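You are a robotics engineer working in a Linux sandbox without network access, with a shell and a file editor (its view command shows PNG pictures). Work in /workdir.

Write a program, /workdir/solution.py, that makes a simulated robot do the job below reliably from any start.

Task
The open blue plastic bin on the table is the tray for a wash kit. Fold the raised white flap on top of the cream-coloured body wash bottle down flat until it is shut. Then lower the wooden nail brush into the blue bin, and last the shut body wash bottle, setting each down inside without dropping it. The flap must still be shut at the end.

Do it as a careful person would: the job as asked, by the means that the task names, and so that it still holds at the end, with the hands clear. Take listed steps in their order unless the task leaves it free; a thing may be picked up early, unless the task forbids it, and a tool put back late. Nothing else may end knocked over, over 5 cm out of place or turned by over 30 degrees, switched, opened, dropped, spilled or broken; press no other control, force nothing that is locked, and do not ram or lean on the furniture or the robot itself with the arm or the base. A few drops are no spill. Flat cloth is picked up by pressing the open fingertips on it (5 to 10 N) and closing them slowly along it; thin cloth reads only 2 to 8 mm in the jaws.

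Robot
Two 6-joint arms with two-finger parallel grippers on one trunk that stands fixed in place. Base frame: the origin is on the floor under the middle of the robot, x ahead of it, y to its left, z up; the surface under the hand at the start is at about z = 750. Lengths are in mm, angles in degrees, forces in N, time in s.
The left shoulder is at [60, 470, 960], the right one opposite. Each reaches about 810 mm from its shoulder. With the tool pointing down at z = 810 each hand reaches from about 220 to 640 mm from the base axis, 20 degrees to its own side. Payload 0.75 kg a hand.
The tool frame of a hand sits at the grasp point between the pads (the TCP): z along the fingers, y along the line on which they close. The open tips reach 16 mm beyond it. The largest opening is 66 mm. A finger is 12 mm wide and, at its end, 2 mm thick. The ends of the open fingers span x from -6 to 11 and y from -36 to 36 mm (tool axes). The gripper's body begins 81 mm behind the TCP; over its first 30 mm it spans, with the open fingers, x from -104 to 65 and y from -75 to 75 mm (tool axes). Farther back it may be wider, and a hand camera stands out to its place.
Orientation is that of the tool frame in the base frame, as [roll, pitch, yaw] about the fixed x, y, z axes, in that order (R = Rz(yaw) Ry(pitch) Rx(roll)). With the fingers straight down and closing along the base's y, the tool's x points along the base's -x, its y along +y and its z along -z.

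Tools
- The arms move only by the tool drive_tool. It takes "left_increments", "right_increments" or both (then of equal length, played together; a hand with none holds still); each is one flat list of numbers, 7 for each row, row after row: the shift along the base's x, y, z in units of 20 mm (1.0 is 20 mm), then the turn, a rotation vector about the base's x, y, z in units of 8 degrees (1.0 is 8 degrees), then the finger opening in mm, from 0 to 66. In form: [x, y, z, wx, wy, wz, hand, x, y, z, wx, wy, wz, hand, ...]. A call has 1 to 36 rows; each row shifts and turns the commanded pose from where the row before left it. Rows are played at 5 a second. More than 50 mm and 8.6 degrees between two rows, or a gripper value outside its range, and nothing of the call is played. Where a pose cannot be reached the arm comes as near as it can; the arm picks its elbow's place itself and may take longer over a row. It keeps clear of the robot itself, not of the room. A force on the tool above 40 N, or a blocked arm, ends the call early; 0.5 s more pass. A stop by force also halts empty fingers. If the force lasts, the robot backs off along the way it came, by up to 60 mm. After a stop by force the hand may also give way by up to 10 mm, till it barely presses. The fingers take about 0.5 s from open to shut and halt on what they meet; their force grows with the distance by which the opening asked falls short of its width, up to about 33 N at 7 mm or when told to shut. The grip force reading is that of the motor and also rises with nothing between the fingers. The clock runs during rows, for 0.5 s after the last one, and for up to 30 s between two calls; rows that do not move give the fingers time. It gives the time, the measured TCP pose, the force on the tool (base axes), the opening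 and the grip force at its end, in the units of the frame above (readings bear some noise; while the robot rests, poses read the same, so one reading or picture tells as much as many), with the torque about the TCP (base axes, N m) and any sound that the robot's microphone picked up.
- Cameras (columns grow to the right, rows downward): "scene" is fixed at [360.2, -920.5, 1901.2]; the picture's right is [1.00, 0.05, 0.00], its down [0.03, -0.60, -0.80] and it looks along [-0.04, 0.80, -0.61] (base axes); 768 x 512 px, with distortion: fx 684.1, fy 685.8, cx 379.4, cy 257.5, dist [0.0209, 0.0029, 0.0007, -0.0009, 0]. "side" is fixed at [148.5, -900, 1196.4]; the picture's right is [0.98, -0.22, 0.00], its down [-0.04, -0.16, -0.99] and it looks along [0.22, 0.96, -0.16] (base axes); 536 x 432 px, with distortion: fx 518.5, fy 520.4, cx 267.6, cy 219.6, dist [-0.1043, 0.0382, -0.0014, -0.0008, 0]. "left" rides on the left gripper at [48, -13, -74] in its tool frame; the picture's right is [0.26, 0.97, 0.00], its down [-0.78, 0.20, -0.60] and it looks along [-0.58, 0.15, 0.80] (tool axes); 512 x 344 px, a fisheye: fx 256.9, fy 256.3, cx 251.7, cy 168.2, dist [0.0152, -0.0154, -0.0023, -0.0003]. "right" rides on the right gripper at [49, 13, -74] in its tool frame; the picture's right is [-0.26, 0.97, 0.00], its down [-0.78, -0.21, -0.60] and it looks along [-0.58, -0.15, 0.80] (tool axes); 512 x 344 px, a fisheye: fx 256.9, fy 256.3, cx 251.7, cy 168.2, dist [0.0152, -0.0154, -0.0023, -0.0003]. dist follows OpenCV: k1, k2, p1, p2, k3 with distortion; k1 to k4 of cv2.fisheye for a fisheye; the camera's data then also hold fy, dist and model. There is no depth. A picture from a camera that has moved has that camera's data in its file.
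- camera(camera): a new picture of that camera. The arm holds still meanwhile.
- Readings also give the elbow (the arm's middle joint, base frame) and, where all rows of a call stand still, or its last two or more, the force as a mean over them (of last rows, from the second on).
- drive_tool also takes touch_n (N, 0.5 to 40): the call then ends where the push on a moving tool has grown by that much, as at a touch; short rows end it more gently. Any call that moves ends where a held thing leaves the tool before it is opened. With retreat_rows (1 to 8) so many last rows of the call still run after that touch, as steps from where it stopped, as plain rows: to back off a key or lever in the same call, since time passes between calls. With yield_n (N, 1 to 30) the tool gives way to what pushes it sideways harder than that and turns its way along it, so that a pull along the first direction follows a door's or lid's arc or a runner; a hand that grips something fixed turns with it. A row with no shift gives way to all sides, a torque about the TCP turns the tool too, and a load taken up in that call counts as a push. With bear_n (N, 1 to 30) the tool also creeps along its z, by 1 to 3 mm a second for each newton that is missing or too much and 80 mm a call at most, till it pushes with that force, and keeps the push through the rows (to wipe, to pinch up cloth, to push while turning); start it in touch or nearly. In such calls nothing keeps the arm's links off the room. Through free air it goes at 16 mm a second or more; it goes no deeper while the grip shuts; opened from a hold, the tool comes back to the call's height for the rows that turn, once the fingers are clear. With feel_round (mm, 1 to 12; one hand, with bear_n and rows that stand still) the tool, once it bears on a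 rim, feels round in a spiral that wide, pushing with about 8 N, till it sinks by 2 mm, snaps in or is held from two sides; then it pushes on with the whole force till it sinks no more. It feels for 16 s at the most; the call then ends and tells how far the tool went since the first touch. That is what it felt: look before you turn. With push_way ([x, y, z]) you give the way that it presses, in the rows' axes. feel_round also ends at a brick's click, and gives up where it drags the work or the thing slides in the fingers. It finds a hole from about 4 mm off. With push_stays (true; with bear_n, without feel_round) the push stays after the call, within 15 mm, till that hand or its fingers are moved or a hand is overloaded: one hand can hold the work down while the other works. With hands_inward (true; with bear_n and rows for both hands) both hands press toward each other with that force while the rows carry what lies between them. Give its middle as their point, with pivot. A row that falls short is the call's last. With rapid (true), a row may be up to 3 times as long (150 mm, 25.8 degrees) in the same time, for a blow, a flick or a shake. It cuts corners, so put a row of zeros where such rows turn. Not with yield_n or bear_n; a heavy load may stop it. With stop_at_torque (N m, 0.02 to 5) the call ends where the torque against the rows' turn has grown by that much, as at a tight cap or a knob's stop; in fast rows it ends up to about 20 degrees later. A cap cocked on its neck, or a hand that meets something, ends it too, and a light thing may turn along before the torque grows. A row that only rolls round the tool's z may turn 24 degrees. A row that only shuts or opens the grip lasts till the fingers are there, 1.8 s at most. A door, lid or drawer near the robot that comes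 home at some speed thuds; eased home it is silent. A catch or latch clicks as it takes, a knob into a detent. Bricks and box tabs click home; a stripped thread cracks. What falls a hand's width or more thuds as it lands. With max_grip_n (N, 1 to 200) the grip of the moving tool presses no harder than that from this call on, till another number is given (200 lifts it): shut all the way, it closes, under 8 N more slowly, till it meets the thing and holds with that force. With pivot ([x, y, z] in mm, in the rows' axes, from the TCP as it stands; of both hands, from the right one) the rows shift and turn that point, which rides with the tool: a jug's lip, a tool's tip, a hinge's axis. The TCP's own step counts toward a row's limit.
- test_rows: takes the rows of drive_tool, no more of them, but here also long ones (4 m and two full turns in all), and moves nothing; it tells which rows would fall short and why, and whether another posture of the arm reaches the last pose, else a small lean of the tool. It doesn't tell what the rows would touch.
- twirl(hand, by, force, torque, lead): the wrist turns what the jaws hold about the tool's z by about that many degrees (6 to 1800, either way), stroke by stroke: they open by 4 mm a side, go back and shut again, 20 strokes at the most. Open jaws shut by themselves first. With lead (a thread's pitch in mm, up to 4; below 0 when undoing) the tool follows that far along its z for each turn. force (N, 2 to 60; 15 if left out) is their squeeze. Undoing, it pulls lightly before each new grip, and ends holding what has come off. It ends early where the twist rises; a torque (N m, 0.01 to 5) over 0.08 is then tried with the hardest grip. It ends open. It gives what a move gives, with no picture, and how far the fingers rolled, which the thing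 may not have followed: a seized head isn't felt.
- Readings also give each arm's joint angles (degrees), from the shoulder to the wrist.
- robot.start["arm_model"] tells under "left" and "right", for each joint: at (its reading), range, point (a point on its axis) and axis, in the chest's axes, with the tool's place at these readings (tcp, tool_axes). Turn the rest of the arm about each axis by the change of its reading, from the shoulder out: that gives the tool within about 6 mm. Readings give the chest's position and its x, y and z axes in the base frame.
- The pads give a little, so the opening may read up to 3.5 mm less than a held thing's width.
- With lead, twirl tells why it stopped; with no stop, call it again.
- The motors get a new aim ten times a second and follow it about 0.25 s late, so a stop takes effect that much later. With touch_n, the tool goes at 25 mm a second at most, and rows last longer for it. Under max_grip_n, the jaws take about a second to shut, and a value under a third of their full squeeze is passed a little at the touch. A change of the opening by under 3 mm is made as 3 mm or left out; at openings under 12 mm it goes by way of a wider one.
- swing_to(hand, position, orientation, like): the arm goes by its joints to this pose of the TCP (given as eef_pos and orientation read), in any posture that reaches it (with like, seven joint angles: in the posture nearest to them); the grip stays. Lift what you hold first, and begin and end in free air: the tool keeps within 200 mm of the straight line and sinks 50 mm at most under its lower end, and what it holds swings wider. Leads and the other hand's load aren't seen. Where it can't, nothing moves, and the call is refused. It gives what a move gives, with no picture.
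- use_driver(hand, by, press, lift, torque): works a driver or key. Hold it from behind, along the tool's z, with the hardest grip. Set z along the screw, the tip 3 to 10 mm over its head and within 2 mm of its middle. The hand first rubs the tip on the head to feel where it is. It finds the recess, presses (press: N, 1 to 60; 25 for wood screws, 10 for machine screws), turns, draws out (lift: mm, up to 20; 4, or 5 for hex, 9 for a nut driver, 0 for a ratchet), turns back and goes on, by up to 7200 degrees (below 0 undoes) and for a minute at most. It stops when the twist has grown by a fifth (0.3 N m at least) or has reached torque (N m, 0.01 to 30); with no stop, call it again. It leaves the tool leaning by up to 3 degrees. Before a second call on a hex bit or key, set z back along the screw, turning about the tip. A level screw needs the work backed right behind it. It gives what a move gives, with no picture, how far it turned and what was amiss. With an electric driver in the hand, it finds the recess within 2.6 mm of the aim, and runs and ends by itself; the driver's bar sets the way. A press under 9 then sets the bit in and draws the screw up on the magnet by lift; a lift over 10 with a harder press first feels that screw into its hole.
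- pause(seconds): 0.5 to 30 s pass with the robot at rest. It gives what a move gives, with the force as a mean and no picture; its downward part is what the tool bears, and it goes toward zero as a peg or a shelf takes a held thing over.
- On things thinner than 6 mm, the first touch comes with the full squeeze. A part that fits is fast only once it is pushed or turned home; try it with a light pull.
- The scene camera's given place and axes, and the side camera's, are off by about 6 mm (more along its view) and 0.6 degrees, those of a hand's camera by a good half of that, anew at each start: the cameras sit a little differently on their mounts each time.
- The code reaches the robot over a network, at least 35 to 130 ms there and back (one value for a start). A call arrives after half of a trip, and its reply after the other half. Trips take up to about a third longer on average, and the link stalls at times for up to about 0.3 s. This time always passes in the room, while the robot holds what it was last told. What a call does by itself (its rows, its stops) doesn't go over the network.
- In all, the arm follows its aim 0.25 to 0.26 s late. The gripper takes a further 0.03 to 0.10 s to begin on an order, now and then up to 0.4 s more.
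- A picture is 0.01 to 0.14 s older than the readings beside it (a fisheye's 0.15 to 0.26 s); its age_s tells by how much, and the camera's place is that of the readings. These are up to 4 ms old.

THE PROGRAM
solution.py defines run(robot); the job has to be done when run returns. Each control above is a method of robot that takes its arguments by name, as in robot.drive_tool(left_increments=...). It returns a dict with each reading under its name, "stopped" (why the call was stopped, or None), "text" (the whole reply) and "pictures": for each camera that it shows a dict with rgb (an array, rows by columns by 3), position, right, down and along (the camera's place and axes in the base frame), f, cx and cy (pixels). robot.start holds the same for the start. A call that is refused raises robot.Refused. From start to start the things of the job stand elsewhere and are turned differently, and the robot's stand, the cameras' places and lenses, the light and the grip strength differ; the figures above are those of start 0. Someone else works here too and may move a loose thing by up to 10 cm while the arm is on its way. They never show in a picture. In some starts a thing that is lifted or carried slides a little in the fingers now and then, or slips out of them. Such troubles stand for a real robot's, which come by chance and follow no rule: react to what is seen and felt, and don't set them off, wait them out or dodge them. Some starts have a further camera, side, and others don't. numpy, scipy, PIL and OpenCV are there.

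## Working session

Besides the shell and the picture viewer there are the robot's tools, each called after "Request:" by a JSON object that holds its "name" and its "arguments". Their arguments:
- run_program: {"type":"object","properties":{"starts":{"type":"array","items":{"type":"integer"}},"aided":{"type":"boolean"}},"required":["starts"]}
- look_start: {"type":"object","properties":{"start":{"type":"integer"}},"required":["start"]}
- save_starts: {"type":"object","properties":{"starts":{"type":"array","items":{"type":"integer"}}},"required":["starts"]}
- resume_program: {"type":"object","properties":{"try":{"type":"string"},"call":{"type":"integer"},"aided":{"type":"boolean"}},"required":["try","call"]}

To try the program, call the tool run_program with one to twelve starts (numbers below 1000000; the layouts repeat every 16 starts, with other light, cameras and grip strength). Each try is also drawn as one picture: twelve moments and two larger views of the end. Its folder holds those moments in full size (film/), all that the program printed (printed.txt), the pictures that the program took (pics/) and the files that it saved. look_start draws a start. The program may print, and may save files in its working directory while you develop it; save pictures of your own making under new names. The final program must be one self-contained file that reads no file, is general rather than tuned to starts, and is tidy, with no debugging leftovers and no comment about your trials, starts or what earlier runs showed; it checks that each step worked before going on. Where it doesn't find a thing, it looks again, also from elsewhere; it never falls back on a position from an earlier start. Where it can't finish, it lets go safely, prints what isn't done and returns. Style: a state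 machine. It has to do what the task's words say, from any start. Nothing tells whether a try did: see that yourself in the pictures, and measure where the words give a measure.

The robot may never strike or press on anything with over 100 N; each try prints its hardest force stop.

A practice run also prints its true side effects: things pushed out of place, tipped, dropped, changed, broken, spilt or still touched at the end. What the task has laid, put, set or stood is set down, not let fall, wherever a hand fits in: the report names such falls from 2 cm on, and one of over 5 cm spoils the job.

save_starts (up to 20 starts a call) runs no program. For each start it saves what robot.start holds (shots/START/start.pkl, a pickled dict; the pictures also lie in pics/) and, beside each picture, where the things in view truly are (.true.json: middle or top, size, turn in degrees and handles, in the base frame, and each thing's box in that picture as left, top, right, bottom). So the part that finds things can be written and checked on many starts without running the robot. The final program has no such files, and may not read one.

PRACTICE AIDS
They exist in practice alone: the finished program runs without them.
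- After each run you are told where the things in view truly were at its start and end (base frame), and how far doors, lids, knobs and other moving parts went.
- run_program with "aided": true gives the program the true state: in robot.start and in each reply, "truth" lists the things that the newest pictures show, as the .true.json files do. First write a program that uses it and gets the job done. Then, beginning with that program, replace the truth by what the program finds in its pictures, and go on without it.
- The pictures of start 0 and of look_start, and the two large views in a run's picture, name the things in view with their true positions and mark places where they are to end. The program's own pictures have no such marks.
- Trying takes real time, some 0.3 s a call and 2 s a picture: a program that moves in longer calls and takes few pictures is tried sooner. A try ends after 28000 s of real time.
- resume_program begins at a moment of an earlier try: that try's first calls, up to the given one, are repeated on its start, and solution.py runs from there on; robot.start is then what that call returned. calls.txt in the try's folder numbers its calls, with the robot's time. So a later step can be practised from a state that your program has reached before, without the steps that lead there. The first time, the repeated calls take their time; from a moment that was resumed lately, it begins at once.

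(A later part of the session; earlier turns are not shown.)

View /workdir/pics/m0.png

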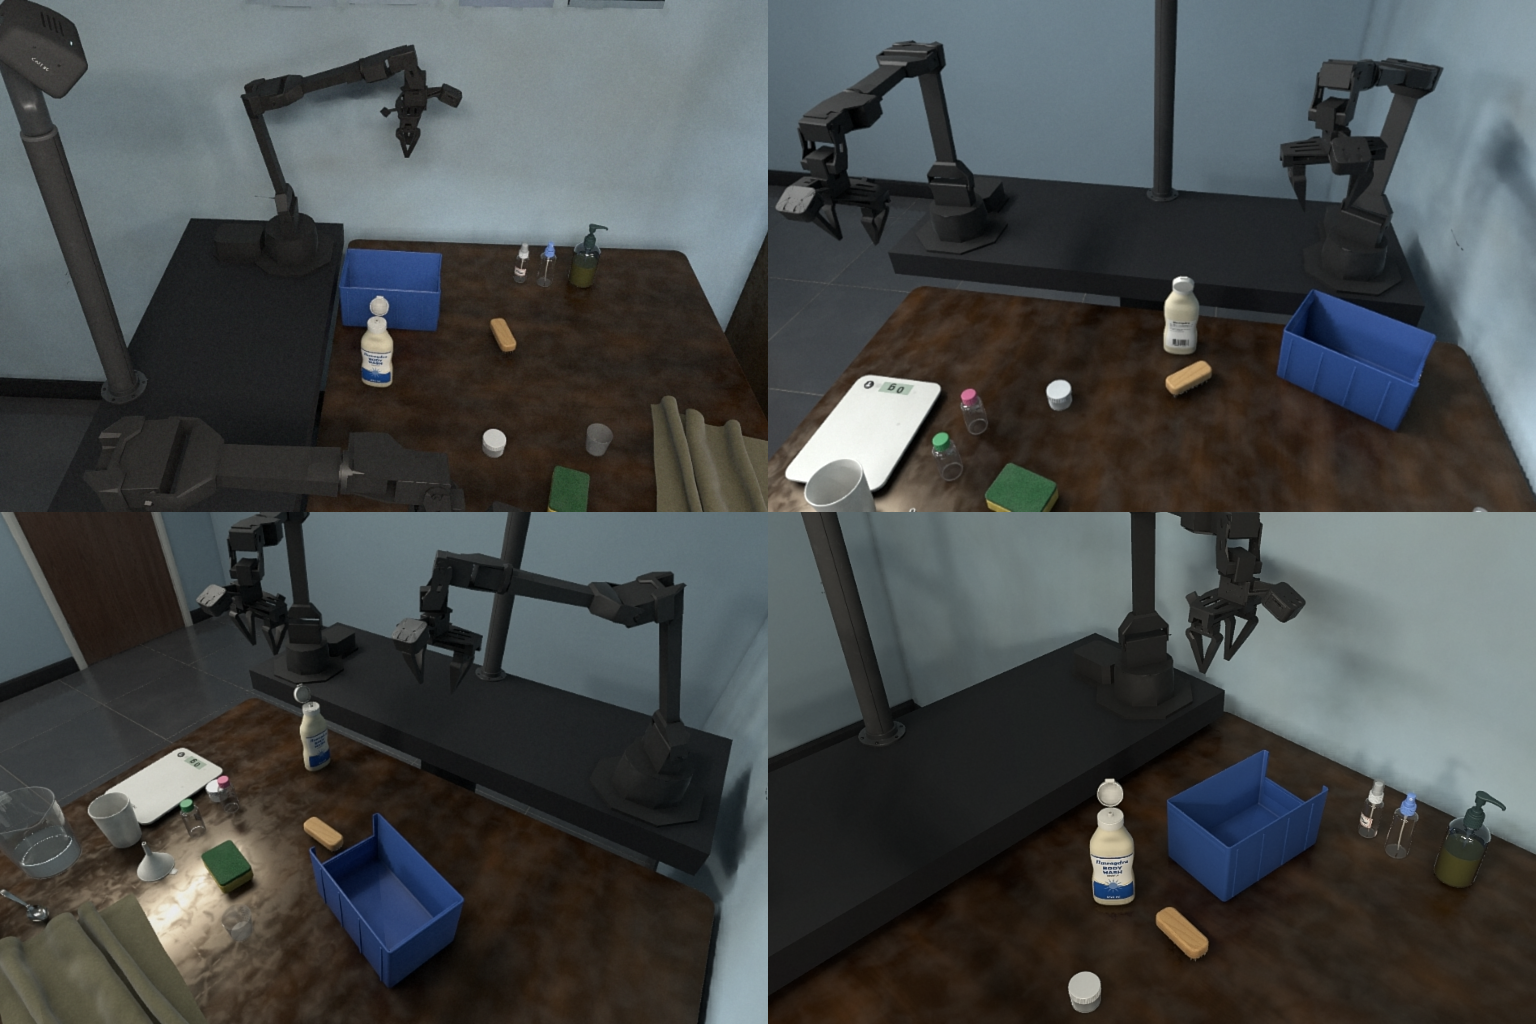

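View /workdir/pics/m4.png

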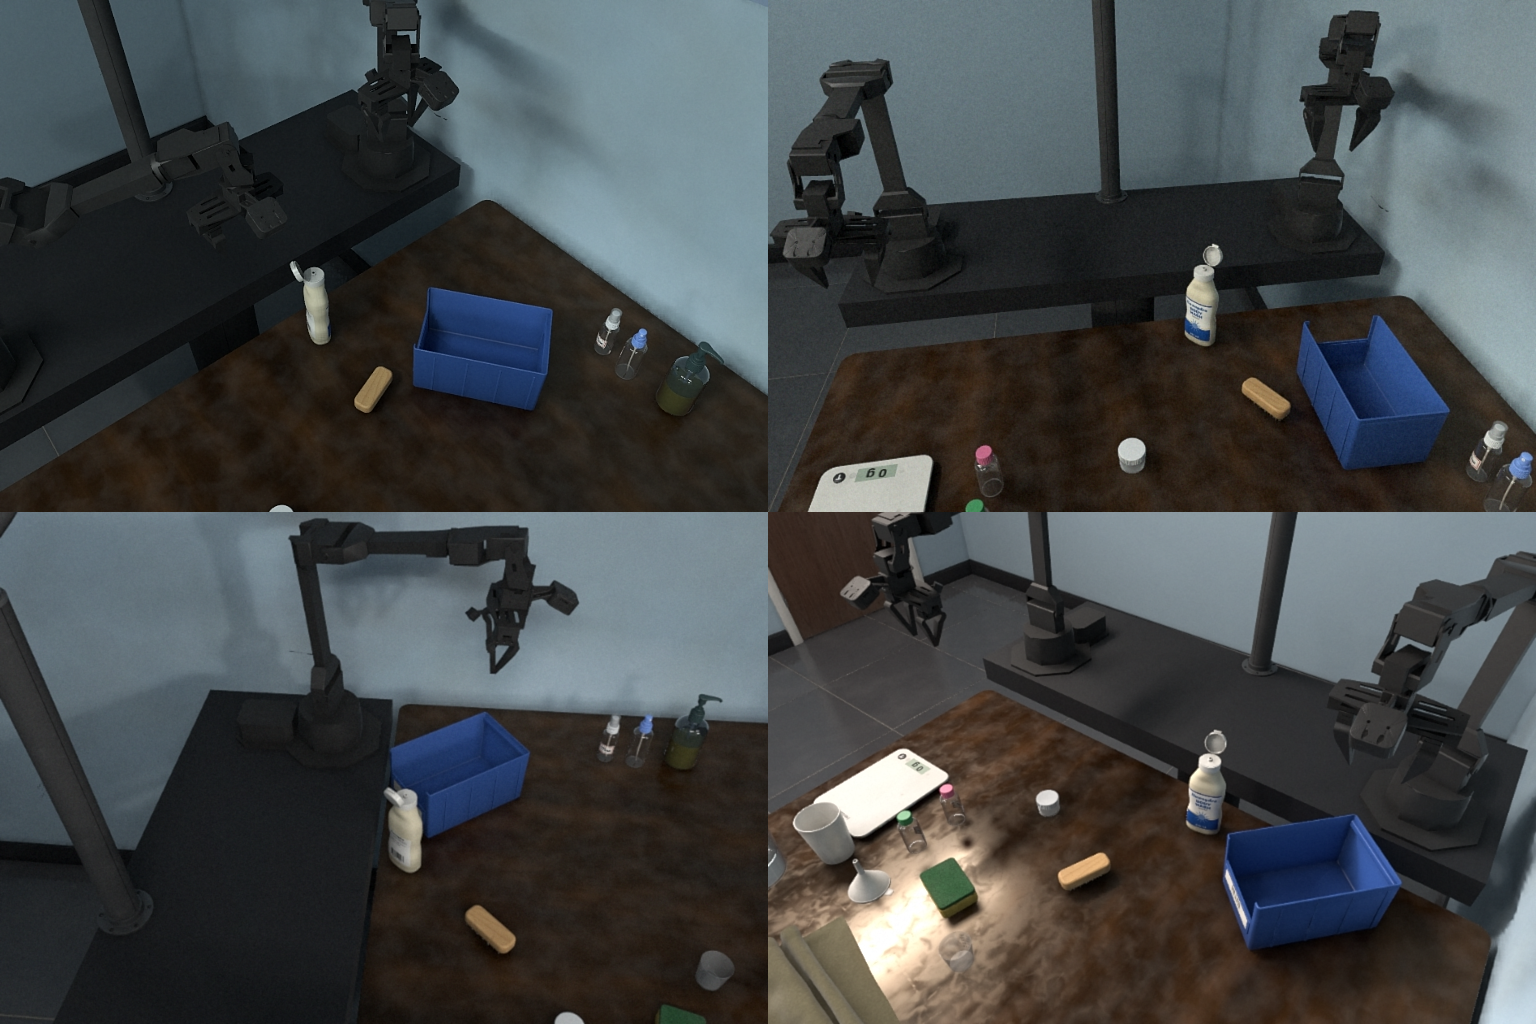

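View /workdir/pics/m8.png

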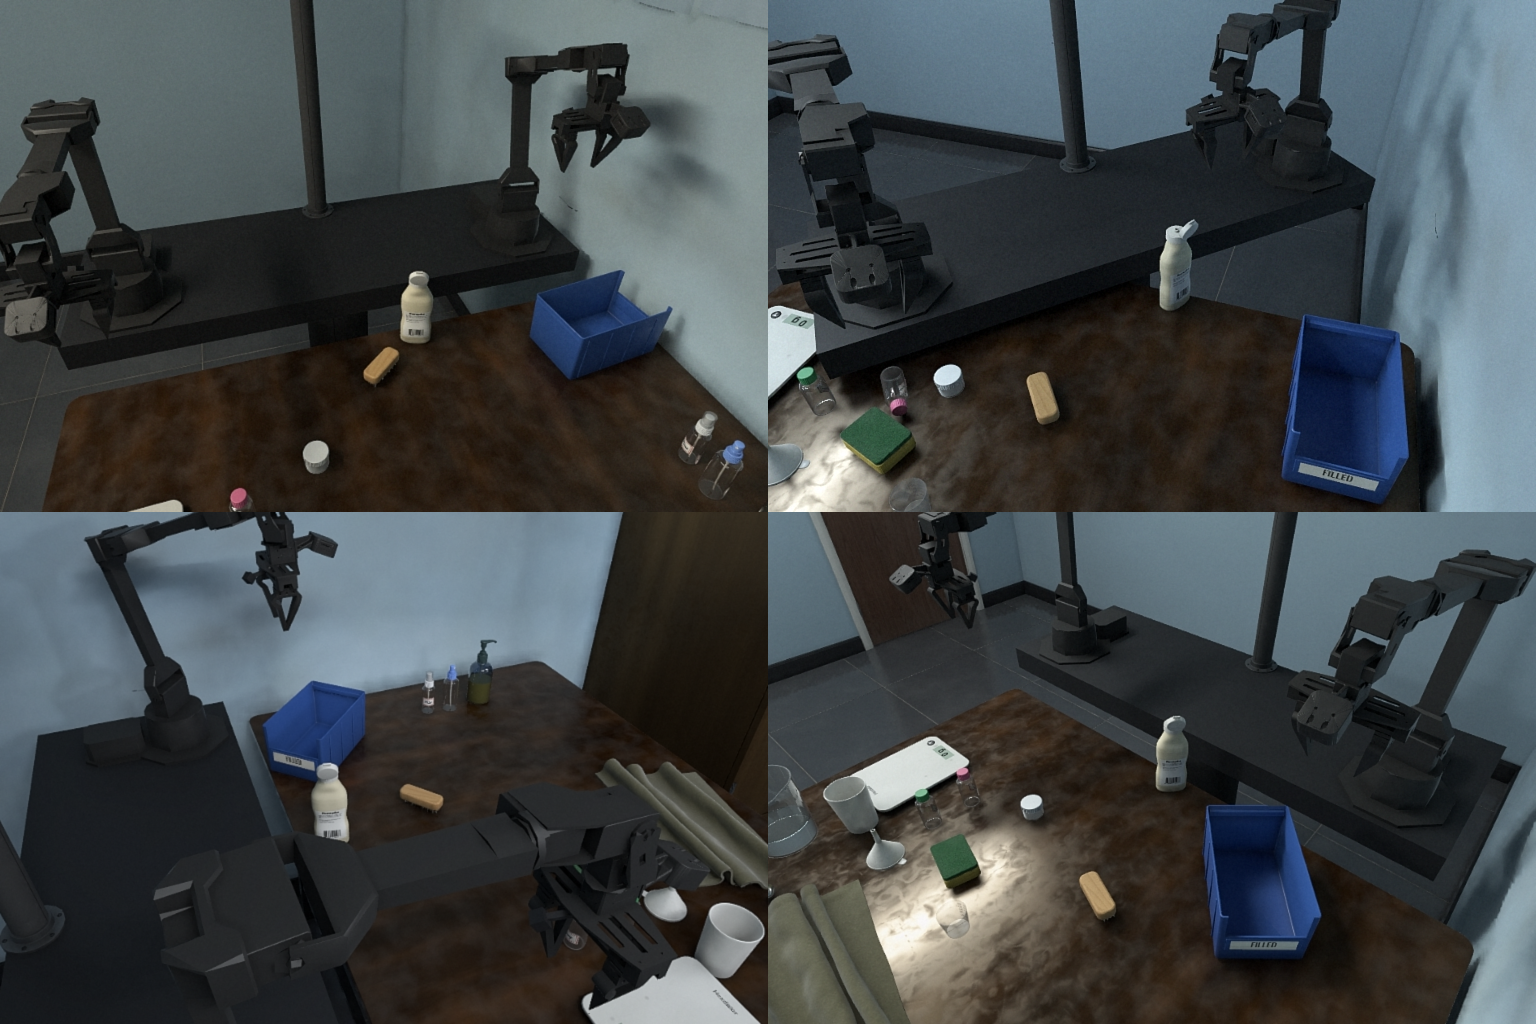

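View /workdir/pics/m12.png

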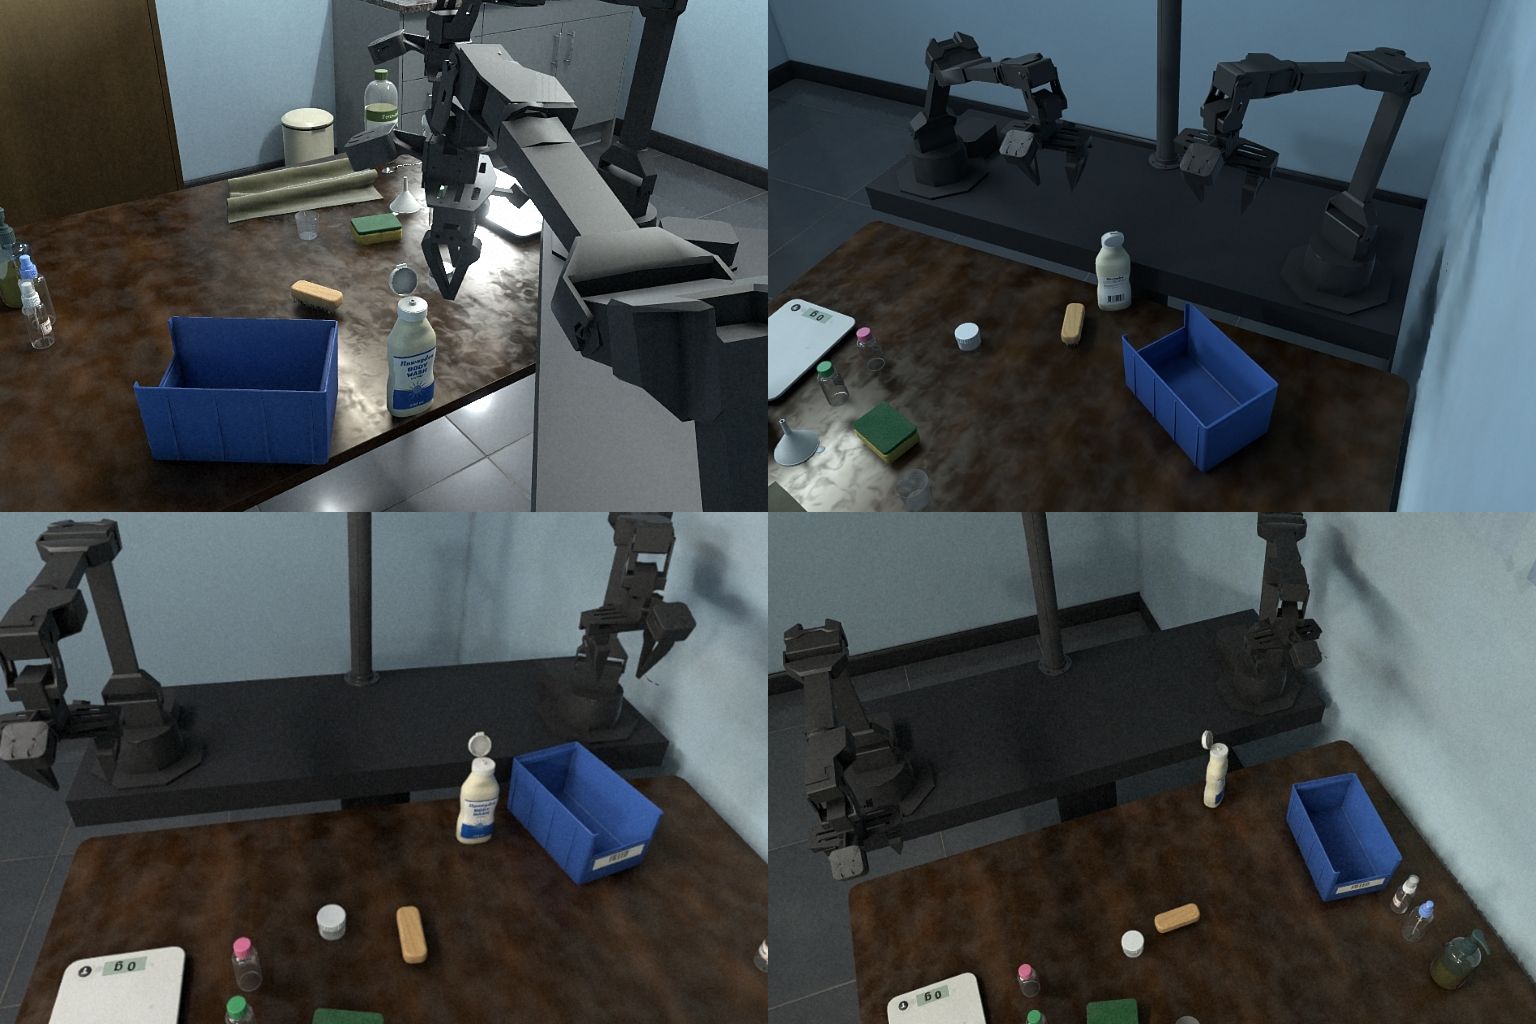

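```bash
mkdir -p /workdir/dev && cd /workdir && cat > solution.py <<'EOF'
import numpy as np, pickle, os, sys
from scipy.spatial.transform import Rotation as Rot
def pose(r,h):
    return np.array(r[h+'_eef_pos']), Rot.from_euler('xyz',r[h+'_orientation'],degrees=True).as_matrix()
def toolR(yaw,pitch=0):
    return Rot.from_euler('z',yaw,degrees=True).as_matrix()@Rot.from_euler('y',-pitch,degrees=True).as_matrix()@np.diag([-1.,1,-1])
def run(robot):
    print(os.getcwd(), os.path.exists('/workdir/dev'), sys.version, [a for a in dir(robot) if not a.startswith('_')])
    s=robot.start
    T={t['name']:t for t in s['truth']} if isinstance(s['truth'],list) else s['truth']
    print(type(s['truth']), list(T))
    h='left'
    cp,cR=pose(s,h)
    log=[]
    def go(p,R,g=66,hold=1):
        nonlocal cp,cR
        d=np.array(p)-cp; w=Rot.from_matrix(R@cR.T).as_rotvec(degrees=True)
        n=int(max(1,np.ceil(np.linalg.norm(d)/30),np.ceil(np.linalg.norm(w)/7)))
        rows=[*(d/n/20),*(w/n/8),g]*n+[0,0,0,0,0,0,g]*hold
        r=robot.drive_tool(**{h+'_increments':[float(x) for x in rows]})
        cp,cR=np.array(p,float),R
        mp,mR=pose(r,h)
        print('t',r['time'],'cmd',cp.round(1),'err',(mp-cp).round(1),Rot.from_matrix(mR@cR.T).as_rotvec(degrees=True).round(1),r[h+'_wrist_force'],r['stopped'],list(r.get('pictures',{})),r[h+'_joint angles'])
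        return r
    r=go(cp,cR); print(r['text']); print(r.keys())
    go(cp,cR)
    b=np.array(T['body wash bottle']['centre'])
    for dx,dy,z,yaw,pitch in [(0,0,1050,-55,0),(0,0,1010,-55,0),(0,0,1010,0,0),(0,0,1010,-100,0),(-50,70,1000,-55,0),(-60,85,960,-55,30),(0,0,1050,-55,0)]:
        go([b[0]+dx,b[1]+dy,z],toolR(yaw,pitch)); go(cp,cR)
        r=robot.camera(camera='left'); log.append(r)
    print(r['text']); print(r['truth'])
    r=robot.camera(camera='side'); log.append(r)
    r=robot.camera(camera='scene'); log.append(r)
    b=np.array(T['nail brush']['centre'])
    go([b[0],b[1],1050],toolR(15,0))
    for z in (950,880,830):
        go([b[0],b[1],z],toolR(15,0)); r=robot.camera(camera='left'); log.append(r)
    go([b[0],b[1],1000],toolR(15,0))
    b=np.array(T['bottle bin']['centre'])
    go([b[0],b[1],1000],toolR(-20,0)); r=robot.camera(camera='left'); log.append(r)
    pickle.dump(log,open('log.pkl','wb'))
EOF
```

```text
(no output)
```

Request:
{"name": "run_program", "arguments": {"starts": [0], "aided": true}}

```text
start 0: the program ran to its end; ended at 40 s after 35 calls; force stops 0; side effects: none; picture: runs/002_start0/film.png
truly, at the start (base frame, mm): body wash bottle flip lid middle [301.0, 154.0, 944.0], turned to 110.0 degrees (shut 0.0, open 150.0); nail brush middle [583.0, 261.0, 767.0], turned 105.0 degrees; bottle bin middle [318.0, 361.0, 812.0], turned 88.0 degrees; body wash bottle middle [297.0, 124.0, 838.0], turned -7.0 degrees; kitchen scale tare button middle [504.0, -515.0, 769.0], slid to -0.0 (shut 0.0, open 2.0); bottle cap middle [550.0, -280.0, 831.0], turned -85.0 degrees; kitchen scale middle [590.0, -460.0, 759.0], turned -90.0 degrees; medium travel bottle middle [550.0, -280.0, 793.0],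 turned -85.0 degrees; bottle cap middle [640.0, -285.0, 831.0], turned -95.0 degrees; medium travel bottle middle [640.0, -285.0, 793.0], turned -95.0 degrees; white spray button middle [649.0, 496.0, 859.0], slid to -0.0 (shut 0.0, open 5.0); mixing cup middle [735.0, -395.0, 800.0], turned 0.0 degrees; spray top middle [649.0, 496.0, 803.0], turned -25.0 degrees
truly, at the end (base frame, mm): body wash bottle flip lid middle [301.0, 154.0, 944.0], turned to 110.0 degrees (shut 0.0, open 150.0); nail brush middle [654.0, 205.0, 767.0], turned 106.0 degrees; bottle bin middle [318.0, 361.0, 812.0], turned 88.0 degrees; body wash bottle middle [297.0, 124.0, 838.0], turned -7.0 degrees; kitchen scale tare button middle [504.0, -515.0, 769.0], slid to -0.0 (shut 0.0, open 2.0); bottle cap middle [550.0, -280.0, 831.0], turned -85.0 degrees; kitchen scale middle [590.0, -460.0, 759.0], turned -90.0 degrees; medium travel bottle middle [550.0, -280.0, 793.0], turned -85.0 degrees; bottle cap middle [640.0, -285.0, 831.0], turned -95.0 degrees; medium travel bottle middle [640.0, -285.0, 793.0], turned -95.0 degrees; mixing cup middle [735.0, -395.0, 800.0], turned 0.0 degrees; white spray button middle [649.0, 496.0, 859.0], slid to -0.0 (shut 0.0, open 5.0); spray top middle [649.0, 496.0, 803.0], turned -25.0 degrees
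truly, parts that move: body wash bottle flip lid turns from 0 (shut) to 150 (open) degrees: 110 at the start, 110 to 110 on the way, 110 at the end; kitchen scale tare button slides from 0 (shut) to 2 (open) mm: -0 at the start, -0 to -0 on the way, -0 at the end; white spray button slides from 0 (shut) to 5 (open) mm: -0 at the start, -0 to -0 on the way, -0 at the end; blue spray button slides from 0 (shut) to 5 (open) mm: -0 at the start, -0 to -0 on the way, -0 at the end
 'bottle bin', 'centre': [318.0, 361.0, 812.0], 'size': [150.0, 235.0, 125.0], 'yaw': 88.0, 'tilt': 0, 'foot_top_z': [750.0, 875.0], 'handles': [[432.0, 358.0, 815.0]]}, {'name': 'body wash bottle', 'centre': [297.0, 124.0, 838.0], 'size': [68.0, 42.0, 175.0], 'yaw': -7.0, 'tilt': 0, 'foot_top_z': [750.0, 925.0]}, {'name': 'kitchen scale tare button', 'centre': [504.0, -515.0, 769.0], 'handles': [[504.0, -515.0, 771.0]], 'moves': 'slides', 'axis': [0.0, 0.0, -1.0], 'now': -0.0, 'shut_open': [0.0, 2.0]}, {'name': 'bottle cap', 'centre': [550.0, -280.0, 831.0], 'size': [24.0, 24.0, 16.0], 'yaw': -85.0, 'tilt': 0, 'foot_top_z': [823.0, 839.0]}, {'name': 'kitchen scale', 'centre': [590.0, -460.0, 759.0], 'size': [170.0, 220.0, 18.0], 'yaw': -90.0, 'tilt': 0, 'foot_top_z': [750.0, 768.0]}, {'name': 'medium travel bottle', 'centre': [550.0, -280.0, 793.0], 'size': [36.0, 36.0, 86.0], 'yaw': -85.0, 'tilt': 0, 'foot_top_z': [750.0, 836.0]}, {'name': 'bottle cap', 'centre': [640.0, -285.0, 831.0], 'size': [24.0, 24.0, 16.0], 'yaw': -95.0, 'tilt': 0, 'foot_top_z': [823.0, 839.0]}, {'name': 'medium travel bottle', 'centre': [640.0, -285.0, 793.0], 'size': [36.0, 36.0, 86.0], 'yaw': -95.0, 'tilt': 0, 'foot_top_z': [750.0, 836.0]}, {'name': 'jar lid', 'centre': [540.0, -44.0, 779.0], 'size': [45.0, 44.0, 12.0],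 'yaw': 0.0, 'tilt': 0, 'foot_top_z': [773.0, 785.0]}, {'name': 'travel jar', 'centre': [540.0, -44.0, 766.0], 'size': [43.0, 43.0, 32.0], 'yaw': 0.0, 'tilt': 0, 'foot_top_z': [750.0, 782.0]}, {'name': 'mixing cup', 'centre': [735.0, -395.0, 800.0], 'size': [74.0, 72.0, 100.0], 'yaw': 0.0, 'tilt': 0, 'foot_top_z': [750.0, 850.0]}]
t 29.9 cmd [ 583.  261. 1050.] err [-42.3 -20.7  -0.3] [  0.3  -0.4 -10.4] [-9.9, 4.1, -1.7] None [] [25.7, 48.9, 0.0, 13.8, -0.4, 117.1, 30.1]
t 31.5 cmd [583. 261. 950.] err [-43.  -19.2 -22. ] [  1.1   1.9 -10.3] [30.6, -14.4, 3.0] None [] [25.6, 40.4, 0.0, 53.8, -0.3, 87.9, 30.2]
t 33.0 cmd [583. 261. 880.] err [-42.9 -18.7   1.2] [  0.2  -0.5 -10.4] [5.9, -2.8, 5.5] None [] [25.5, 40.0, 0.0, 63.6, -0.4, 76.0, 30.2]
t 34.4 cmd [583. 261. 830.] err [-43.1 -18.4   2.8] [  0.2  -0.6 -10.4] [5.8, -1.7, 6.1] None [] [25.5, 43.2, 0.0, 67.4, -0.4, 69.0, 30.2]
t 36.5 cmd [ 583.  261. 1000.] err [-43.5 -19.3 -22.2] [  1.1   1.9 -10.3] [-8.5, 4.0, -10.0] None [] [25.6, 40.5, 0.0, 44.1, -0.4, 97.6, 30.2]
t 39.3 cmd [ 318.  361. 1000.] err [-39.9 -20.   -3. ] [ 0.2  0.2 -9.9] [12.6, -6.5, 3.2] None [] [30.7, -18.3, 0.0, 121.2, -0.1, 77.5, 0.8]
```

```bash
cd /workdir/runs/002_start0; ls . pics film; grep -v "^\[{" printed.txt | cut -c1-260 | head -90; head -5 calls.txt | cut -c1-300
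```

```text
.:
calls.txt
film
film.png
log.pkl
pics
printed.txt
solution.py

film:
00_0s.png
01_5s.png
02_5s.png
03_11s.png
04_17s.png
05_23s.png
06_23s.png
07_27s.png
08_33s.png
09_39s.png
10_39s.png
11_40s.png

pics:
000_left.json
000_left.png
000_right.json
000_right.png
000_scene.json
000_scene.png
000_side.json
000_side.png
006_left.json
006_left.png
009_left.json
009_left.png
013_left.json
013_left.png
017_left.json
017_left.png
020_left.json
020_left.png
024_left.json
024_left.png
027_left.json
027_left.png
028_side.json
028_side.png
029_scene.json
029_scene.png
032_left.json
032_left.png
035_left.json
035_left.png
037_left.json
037_left.png
041_left.json
041_left.png
/workdir/runs/002_start0 True 3.13.15 (main, Aug  5 2026, 12:25:43) [GCC 15.3.0] ['Refused', 'start']
<class 'list'> ['body wash bottle flip lid', 'nail brush', 'bottle bin', 'body wash bottle', 'kitchen scale tare button', 'bottle cap', 'kitchen scale', 'medium travel bottle', 'white spray button', 'mixing cup', 'spray top']
t 1.0 cmd [ 348.1  476.4 1149.2] err [ 0.   0.  -0.1] [0. 0. 0.] [3.2, -0.2, 4.5] None [] [-1.3, -10.9, 0.0, 84.9, 0.0, 106.6, -1.2]
time: 1.0
left_eef_pos: [348.1, 476.4, 1149.1]
left_orientation: [-179.9, -0.5, -179.9]
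left_wrist_force: [3.2, -0.2, 4.5]
left_mean force: [3.36, 0.61, 4.09]
left_torque: [-0.07, 0.28, -0.02]
left_gripper_width: 66.0
left_finger_force: 0.0
left_joint angles: [-1.3, -10.9, 0.0, 84.9, 0.0, 106.6, -1.2]
left_elbow: [62.0, 470.2, 1266.0]
right_eef_pos: [396.1, -470.0, 1036.6]
right_orientation: [179.9, -0.6, 179.8]
right_wrist_force: [-1.2, 0.6, 0.5]
right_mean force: [-0.35, 0.37, 0.34]
right_torque: [-0.08, 0.14, 0.0]
right_gripper_width: 66.0
right_finger_force: 0.1
right_joint angles: [-0.1, -3.8, 0.0, 99.0, 0.1, 85.5, 0.1]
right_elbow: [99.1, -470.0, 1263.0]
left joints allow a turn about the tool's z of: [170.0, -170.0]
chest position: [-0.1, -0.0, 960.0]
chest axes: [[1.0, 0.0, 0.0], [0.0, 1.0, 0.0], [0.0, 0.0, 1.0]]
dict_keys(['stopped', 'text', 'time', 'left_eef_pos', 'left_orientation', 'left_wrist_force', 'left_mean force', 'left_torque', 'left_gripper_width', 'left_finger_force', 'left_joint angles', 'left_elbow', 'right_eef_pos', 'right_orientation', 'right_wrist_for
t 2.0 cmd [ 348.1  476.4 1149.2] err [ 0.   0.  -0.2] [0. 0. 0.] [2.8, 0.7, 4.1] None [] [-1.3, -10.9, 0.0, 84.9, 0.0, 106.6, -1.2]
t 5.5 cmd [ 297.  124. 1050.] err [-2.2  4.3 -0.3] [0.3 0.2 0.3] [-10.3, 15.2, -6.9] None [] [55.5, 11.1, 0.0, 77.6, 0.0, 91.7, 0.8]
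t 6.5 cmd [ 297.  124. 1050.] err [-2.   3.8 -0.5] [0.3 0.2 0.3] [-9.0, 15.2, -6.1] None [] [55.5, 11.2, 0.0, 77.6, 0.0, 91.6, 0.8]
t 7.8 cmd [ 297.  124. 1010.] err [-0.4  0.8  4. ] [-0.5 -0.3  0.2] [1.7, -2.1, 8.2] None [] [55.6, 11.4, 0.0, 84.0, 0.0, 84.0, 0.8]
t 8.8 cmd [ 297.  124. 1010.] err [-0.6  0.9  3.6] [-0.4 -0.3  0.2] [2.3, -2.8, 7.2] None [] [55.6, 11.5, 0.0, 84.0, 0.0, 84.0, 0.8]
t 11.4 cmd [ 297.  124. 1010.] err [-1.6  1.4  0.4] [ 0.5 -0.4 -0.2] [-7.5, 9.0, -1.7] None [] [56.0, 11.9, 0.0, 84.1, -0.6, 84.3, 55.8]
t 12.4 cmd [ 297.  124. 1010.] err [-1.5  1.4  0.3] [ 0.5 -0.4 -0.2] [-2.8, 4.1, 0.6] None [] [56.0, 11.9, 0.0, 84.1, -0.6, 84.3, 55.8]
t 16.4 cmd [ 297.  124. 1010.] err [-1.2  0.8 -0.3] [-0.1  0.4  0.2] [-3.9, 6.6, -1.3] None [] [55.5, 11.9, 0.0, 84.1, 0.3, 84.1, -44.4]
t 17.4 cmd [ 297.  124. 1010.] err [-1.1  0.8 -0.3] [-0.   0.4  0.2] [-4.1, 5.7, -1.4] None [] [55.5, 12.0, 0.0, 84.1, 0.3, 84.1, -44.4]
t 19.8 cmd [ 247.  194. 1000.] err [ 1.5 -1.2 -6.3] [ 0.8  0.6 -0.2] [10.5, -13.3, 2.3] None [] [55.8, -2.4, 0.0, 105.7, 0.0, 77.8, 0.6]
t 20.9 cmd [ 247.  194. 1000.] err [ 0.9 -1.  -6.6] [ 0.8  0.6 -0.2] [10.3, -13.2, 2.1] None [] [55.9, -2.5, 0.0, 105.8, 0.0, 77.8, 0.6]
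t 22.9 cmd [237. 209. 960.] err [-0.8  0.6 -2. ] [ 1.   0.4 -0.1] [9.7, -12.4, 2.8] None [] [56.5, -21.3, 0.0, 136.7, -1.5, 35.6, 2.3]
t 23.9 cmd [237. 209. 960.] err [-0.8  0.5 -2. ] [ 0.9  0.3 -0.2] [7.7, -9.8, 2.4] None [] [56.5, -21.3, 0.0, 136.8, -1.5, 35.5, 2.3]
t 25.8 cmd [ 297.  124. 1050.] err [-1.9  1.7 -1. ] [ 0.  -0.  -0.1] [-11.5, 15.7, -10.6] None [] [55.7, 11.3, 0.0, 77.5, 0.0, 91.2, 0.5]
t 26.9 cmd [ 297.  124. 1050.] err [-1.8  1.6 -0.8] [ 0.  -0.  -0.1] [-11.7, 14.5, -8.8] None [] [55.7, 11.3, 0.0, 77.4, 0.0, 91.3, 0.5]
taken
t 29.9 cmd [ 583.  261. 1050.] err [-42.3 -20.7  -0.3] [  0.3  -0.4 -10.4] [-9.9, 4.1, -1.7] None [] [25.7, 48.9, 0.0, 13.8, -0.4, 117.1, 30.1]
t 31.5 cmd [583. 261. 950.] err [-43.  -19.2 -22. ] [  1.1   1.9 -10.3] [30.6, -14.4, 3.0] None [] [25.6, 40.4, 0.0, 53.8, -0.3, 87.9, 30.2]
t 33.0 cmd [583. 261. 880.] err [-42.9 -18.7   1.2] [  0.2  -0.5 -10.4] [5.9, -2.8, 5.5] None [] [25.5, 40.0, 0.0, 63.6, -0.4, 76.0, 30.2]
t 34.4 cmd [583. 261. 830.] err [-43.1 -18.4   2.8] [  0.2  -0.6 -10.4] [5.8, -1.7, 6.1] None [] [25.5, 43.2, 0.0, 67.4, -0.4, 69.0, 30.2]
t 36.5 cmd [ 583.  261. 1000.] err [-43.5 -19.3 -22.2] [  1.1   1.9 -10.3] [-8.5, 4.0, -10.0] None [] [25.6, 40.5, 0.0, 44.1, -0.4, 97.6, 30.2]
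t 39.3 cmd [ 318.  361. 1000.] err [-39.9 -20.   -3. ] [ 0.2  0.2 -9.9] [12.6, -6.5, 3.2] None [] [30.7, -18.3, 0.0, 121.2, -0.1, 77.5, 0.8]
1 1.0 s drive_tool
2 2.0 s drive_tool
3 5.5 s drive_tool
4 6.5 s drive_tool
5 6.6 s camera
```

```bash
cd /workdir/dev; cat > mont.py <<'EOF'
import sys,cv2,numpy as np
def mont(ims,cols,out,w=None):
    if w: ims=[cv2.resize(i,(w,int(i.shape[0]*w/i.shape[1])),interpolation=cv2.INTER_CUBIC if w>i.shape[1] else cv2.INTER_AREA) for i in ims]
    H=max(i.shape[0] for i in ims);W=max(i.shape[1] for i in ims)
    rows=-(-len(ims)//cols)
    M=np.zeros((rows*H,cols*W,3),np.uint8)
    for k,i in enumerate(ims): M[k//cols*H:k//cols*H+i.shape[0],k%cols*W:k%cols*W+i.shape[1]]=i
    cv2.imwrite(out,M)
if __name__=='__main__':
    mont([cv2.imread(f) for f in sys.argv[3:]],int(sys.argv[1]),'/workdir/pics/m.png',int(sys.argv[2]) or None)
EOF
cd ../runs/002_start0/pics; python3 ../../../dev/mont.py 3 0 006_left.png 009_left.png 013_left.png 017_left.png 020_left.png 024_left.png 032_left.png 037_left.png 041_left.png
```

```text
(no output)
```

View /workdir/pics/m.png

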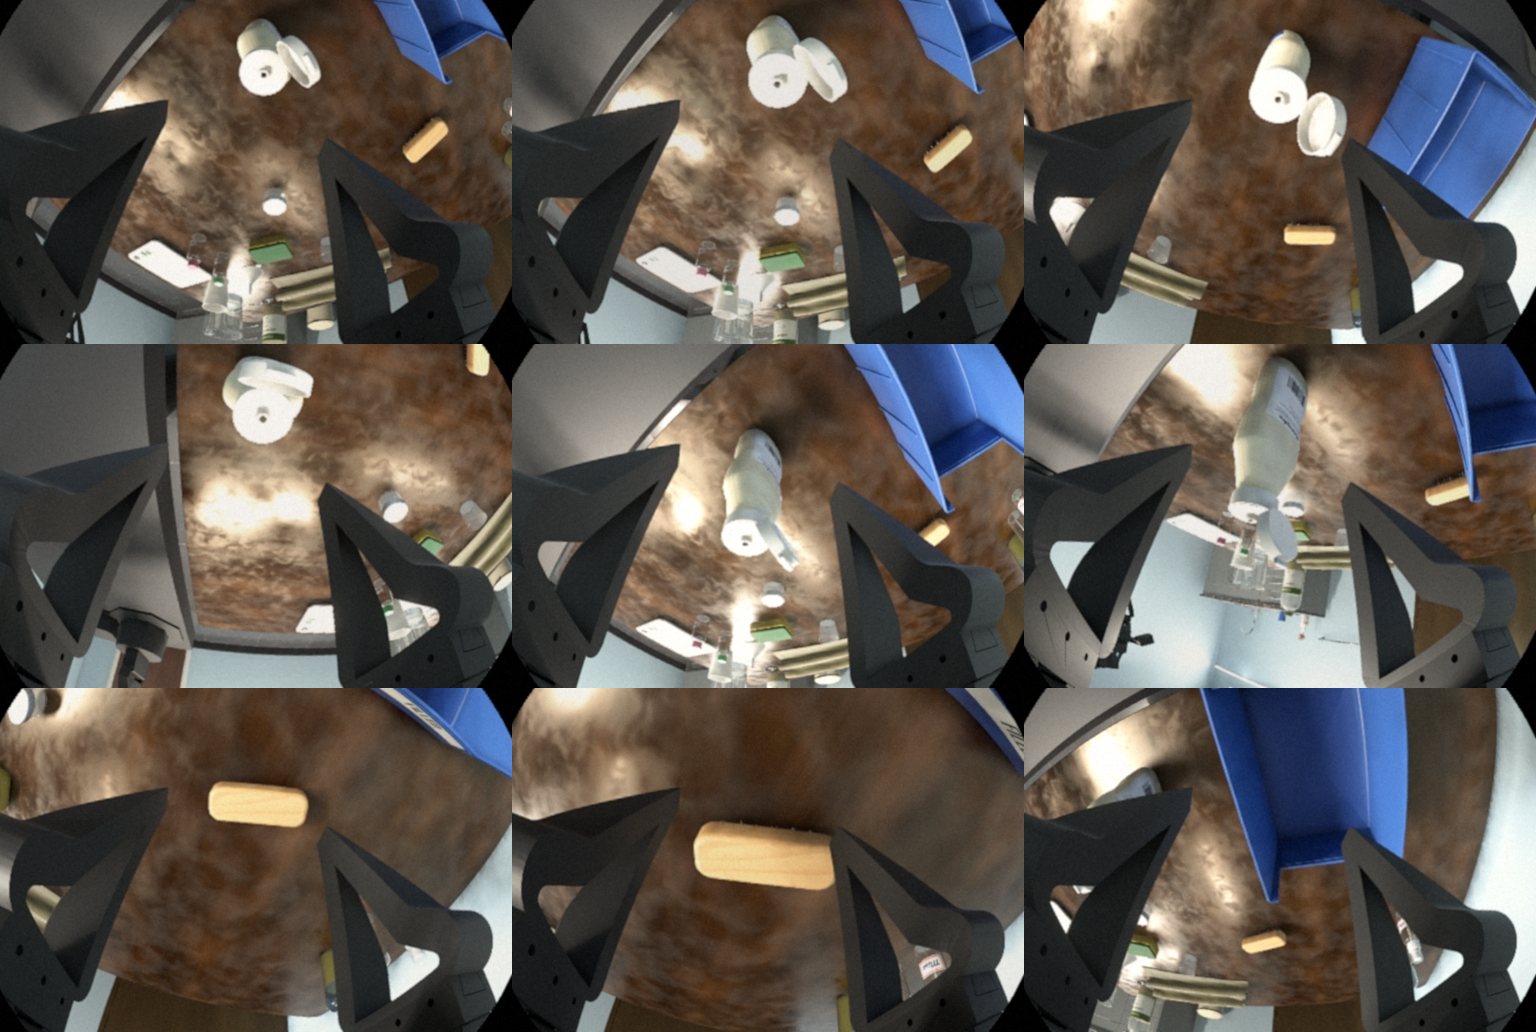

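```bash
cd /workdir/dev; cat > crop.py <<'EOF'
import cv2,json,numpy as np
from mont import mont
ims=[]
for i,cam in [(12,'scene'),(3,'scene'),(9,'scene'),(10,'scene'),(0,'side'),(3,'side'),(4,'side'),(12,'side'),(9,'side'),(14,'side')]:
    t=json.load(open(f'../shots/{i}/pics/000_{cam}.true.json'))['things']
    bs=[x['box'] for x in t if 'wash' in x['name'] and 'box' in x]
    if not bs: continue
    b=np.array(bs); l,tp,r,bt=b[:,0].min(),b[:,1].min(),b[:,2].max(),b[:,3].max()
    im=cv2.imread(f'../shots/{i}/pics/000_{cam}.png')
    H=(bt-tp)*1.1; cx,cy=(l+r)/2,(tp+bt)/2; s=500/H
    M=np.array([[s,0,150-s*cx],[0,s,250-s*cy]])
    ims.append(cv2.warpAffine(im,M,(300,500),flags=cv2.INTER_CUBIC))
mont(ims,5,'../pics/m.png')
EOF
python3 crop.py; cp ../pics/m.png ../pics/m1.png; cd ../runs/002_start0/pics; python3 ../../../dev/mont.py 2 768 028_side.png 029_scene.png
```

```text
(no output)
```

View /workdir/pics/m1.png

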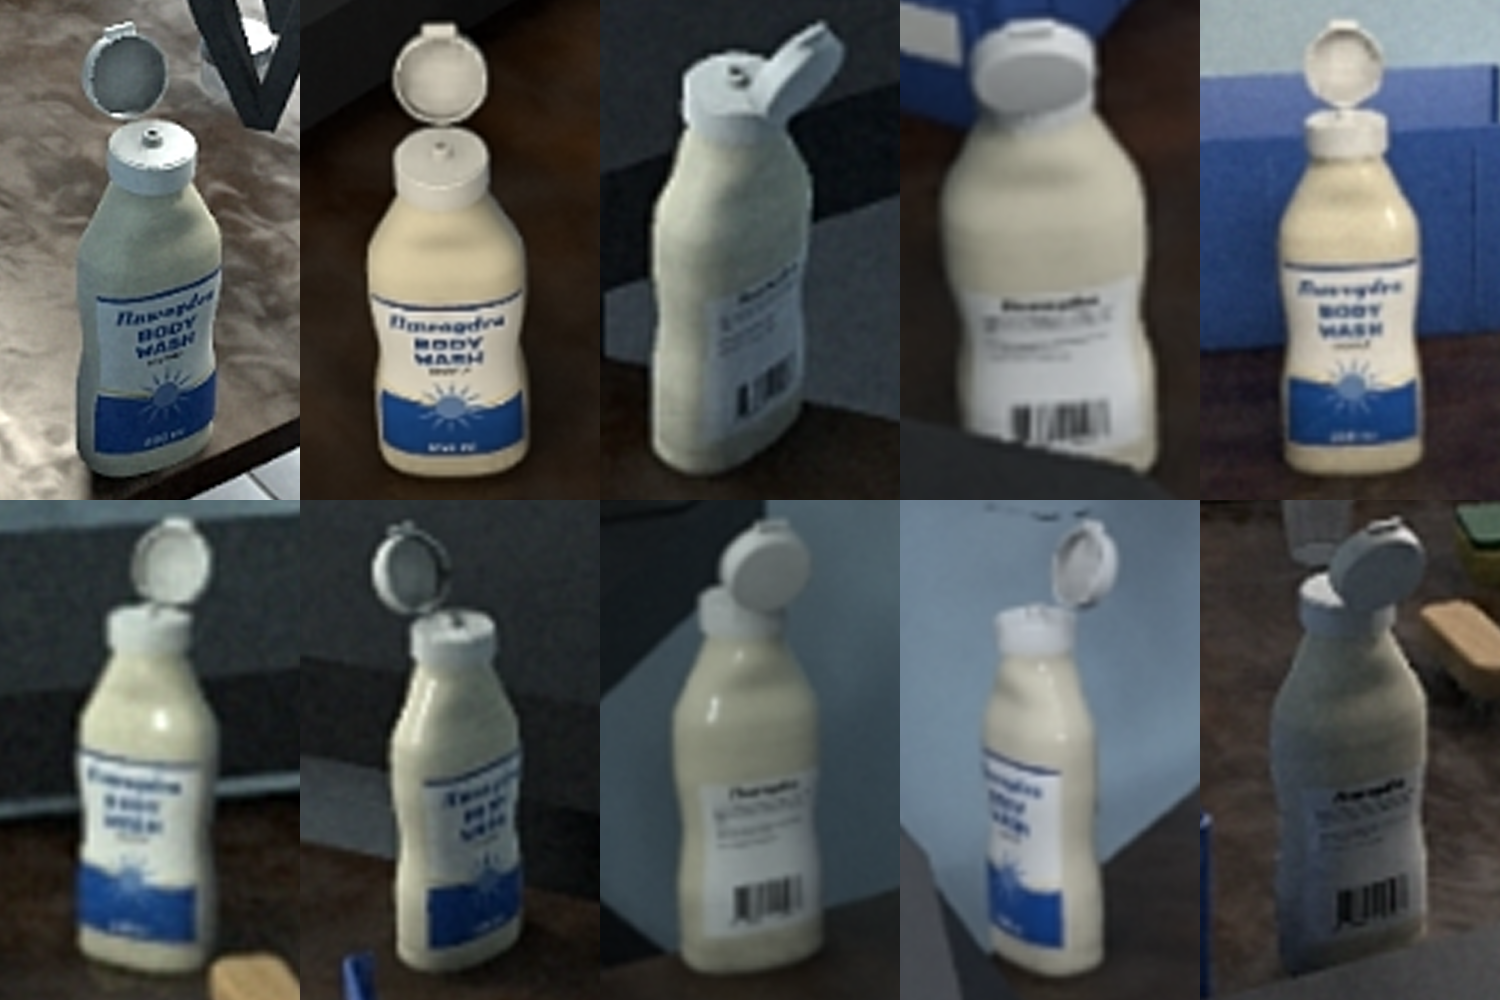

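View /workdir/pics/m.png

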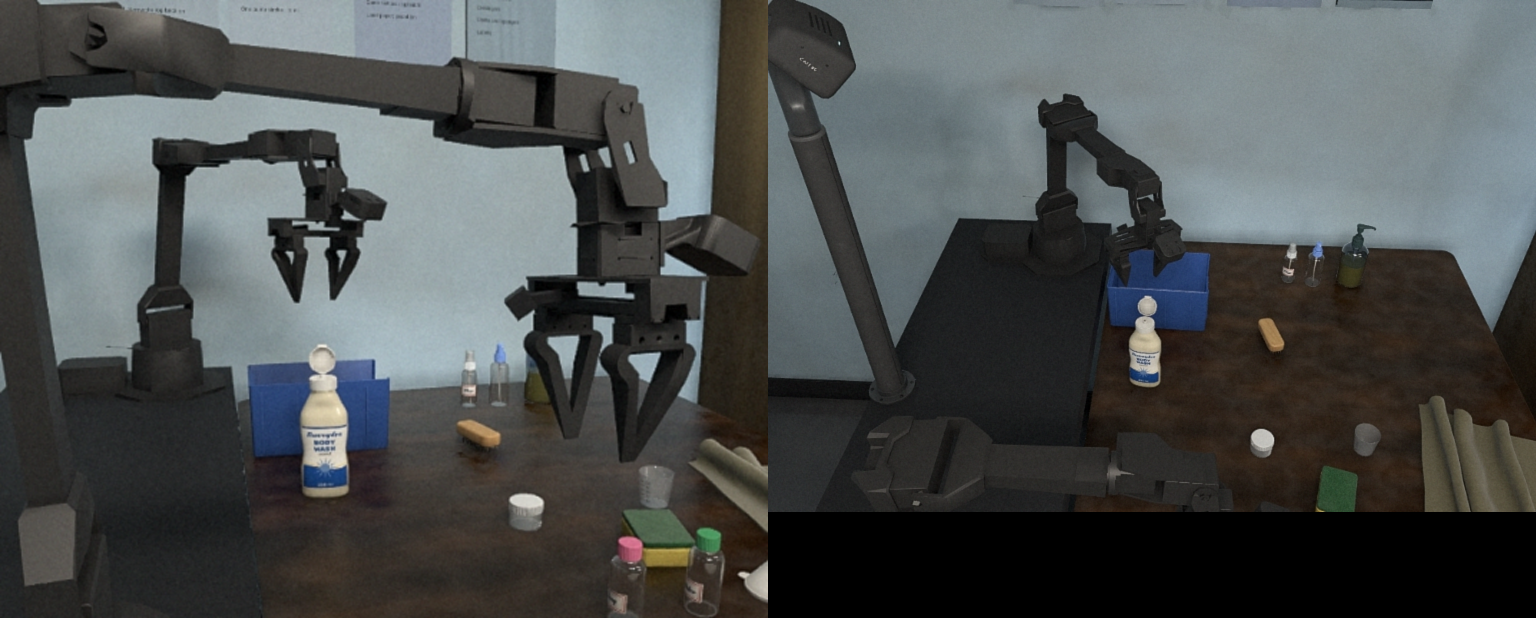

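```bash
cd /workdir && cat > dev/xlib.py <<'EOF'
import numpy as np, pickle, os, sys
from scipy.spatial.transform import Rotation as Rot
np.set_printoptions(suppress=True,linewidth=200)
def pose(r,h):
    return np.array(r[h+'_eef_pos']), Rot.from_euler('xyz',r[h+'_orientation'],degrees=True).as_matrix()
def Rz(a): return Rot.from_euler('z',a,degrees=True).as_matrix()
def Ry(a): return Rot.from_euler('y',a,degrees=True).as_matrix()
def toolR(yaw,pitch=0):
    return Rz(yaw)@Ry(-pitch)@np.diag([-1.,1,-1])
def TT(r): return {t['name']:t for t in r['truth']}
class A:
    def __init__(s,robot,h):
        s.robot=robot;s.h=h;s.cp,s.cR=pose(robot.start,h);s.g=66;s.quiet=False
    def go(s,p=None,R=None,g=None,hold=1,step=30,**kw):
        p=s.cp if p is None else np.array(p,float); R=s.cR if R is None else R
        if g is not None: s.g=g
        d=p-s.cp; w=Rot.from_matrix(R@s.cR.T).as_rotvec(degrees=True)
        n=int(max(1,np.ceil(np.linalg.norm(d)/step),np.ceil(np.linalg.norm(w)/7)))
        rows=[*(d/n/20),*(w/n/8),s.g]*n+[0,0,0,0,0,0,s.g]*hold
        h=s.h
        r=s.robot.drive_tool(**{h+'_increments':[float(x) for x in rows]},**kw)
        s.cp,s.cR=p,R; s.r=r
        mp,mR=pose(r,h)
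        if not s.quiet: print('t',r['time'],'cmd',p.round(1),'err',(mp-p).round(1),Rot.from_matrix(mR@R.T).as_rotvec(degrees=True).round(1),r[h+'_wrist_force'],r[h+'_gripper_width'],r['stopped'],extra(r))
        return r
def extra(r):
    return [l for l in r['text'].split('\n') if not l.startswith(('time','left','right','chest'))]
def st(r):
    T=TT(r); b=T.get('body wash bottle'); f=T.get('body wash bottle flip lid')
    return (f and f['now'], b and (b['centre'],b['yaw'],b['tilt']))
EOF
cat > solution.py <<'EOF'
import sys; sys.path.insert(0,'/workdir/dev')
from xlib import *
def run(robot):
    T=TT(robot.start); a=A(robot,'left')
    b=T['body wash bottle']; c=np.array(b['centre']); yaw=b['yaw']
    back=Rz(yaw)@[0,1,0]
    def P(s,z): return np.array([*(c+back*s)[:2],z])
    ty=(yaw+90+55+90)%180-90-55
    R=toolR(ty)
    a.go(P(65,1040),R,g=0); a.go(P(65,968),step=15)
    for s in range(55,-6,-5):
        a.go(P(s,968)); r=robot.camera(camera='side'); print('   ',s,st(r))
    a.go(P(-5,1000))
    r=robot.camera(camera='side'); print('   ',st(r))
    a.go(P(-5,975))
    for z in range(965,925,-4):
        a.go(P(-5,z)); r=robot.camera(camera='side'); print('   ',z,st(r))
    a.go(P(-5,1020));r=robot.camera(camera='side'); print('   ',z,st(r))
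EOF
```

```text
(no output)
```

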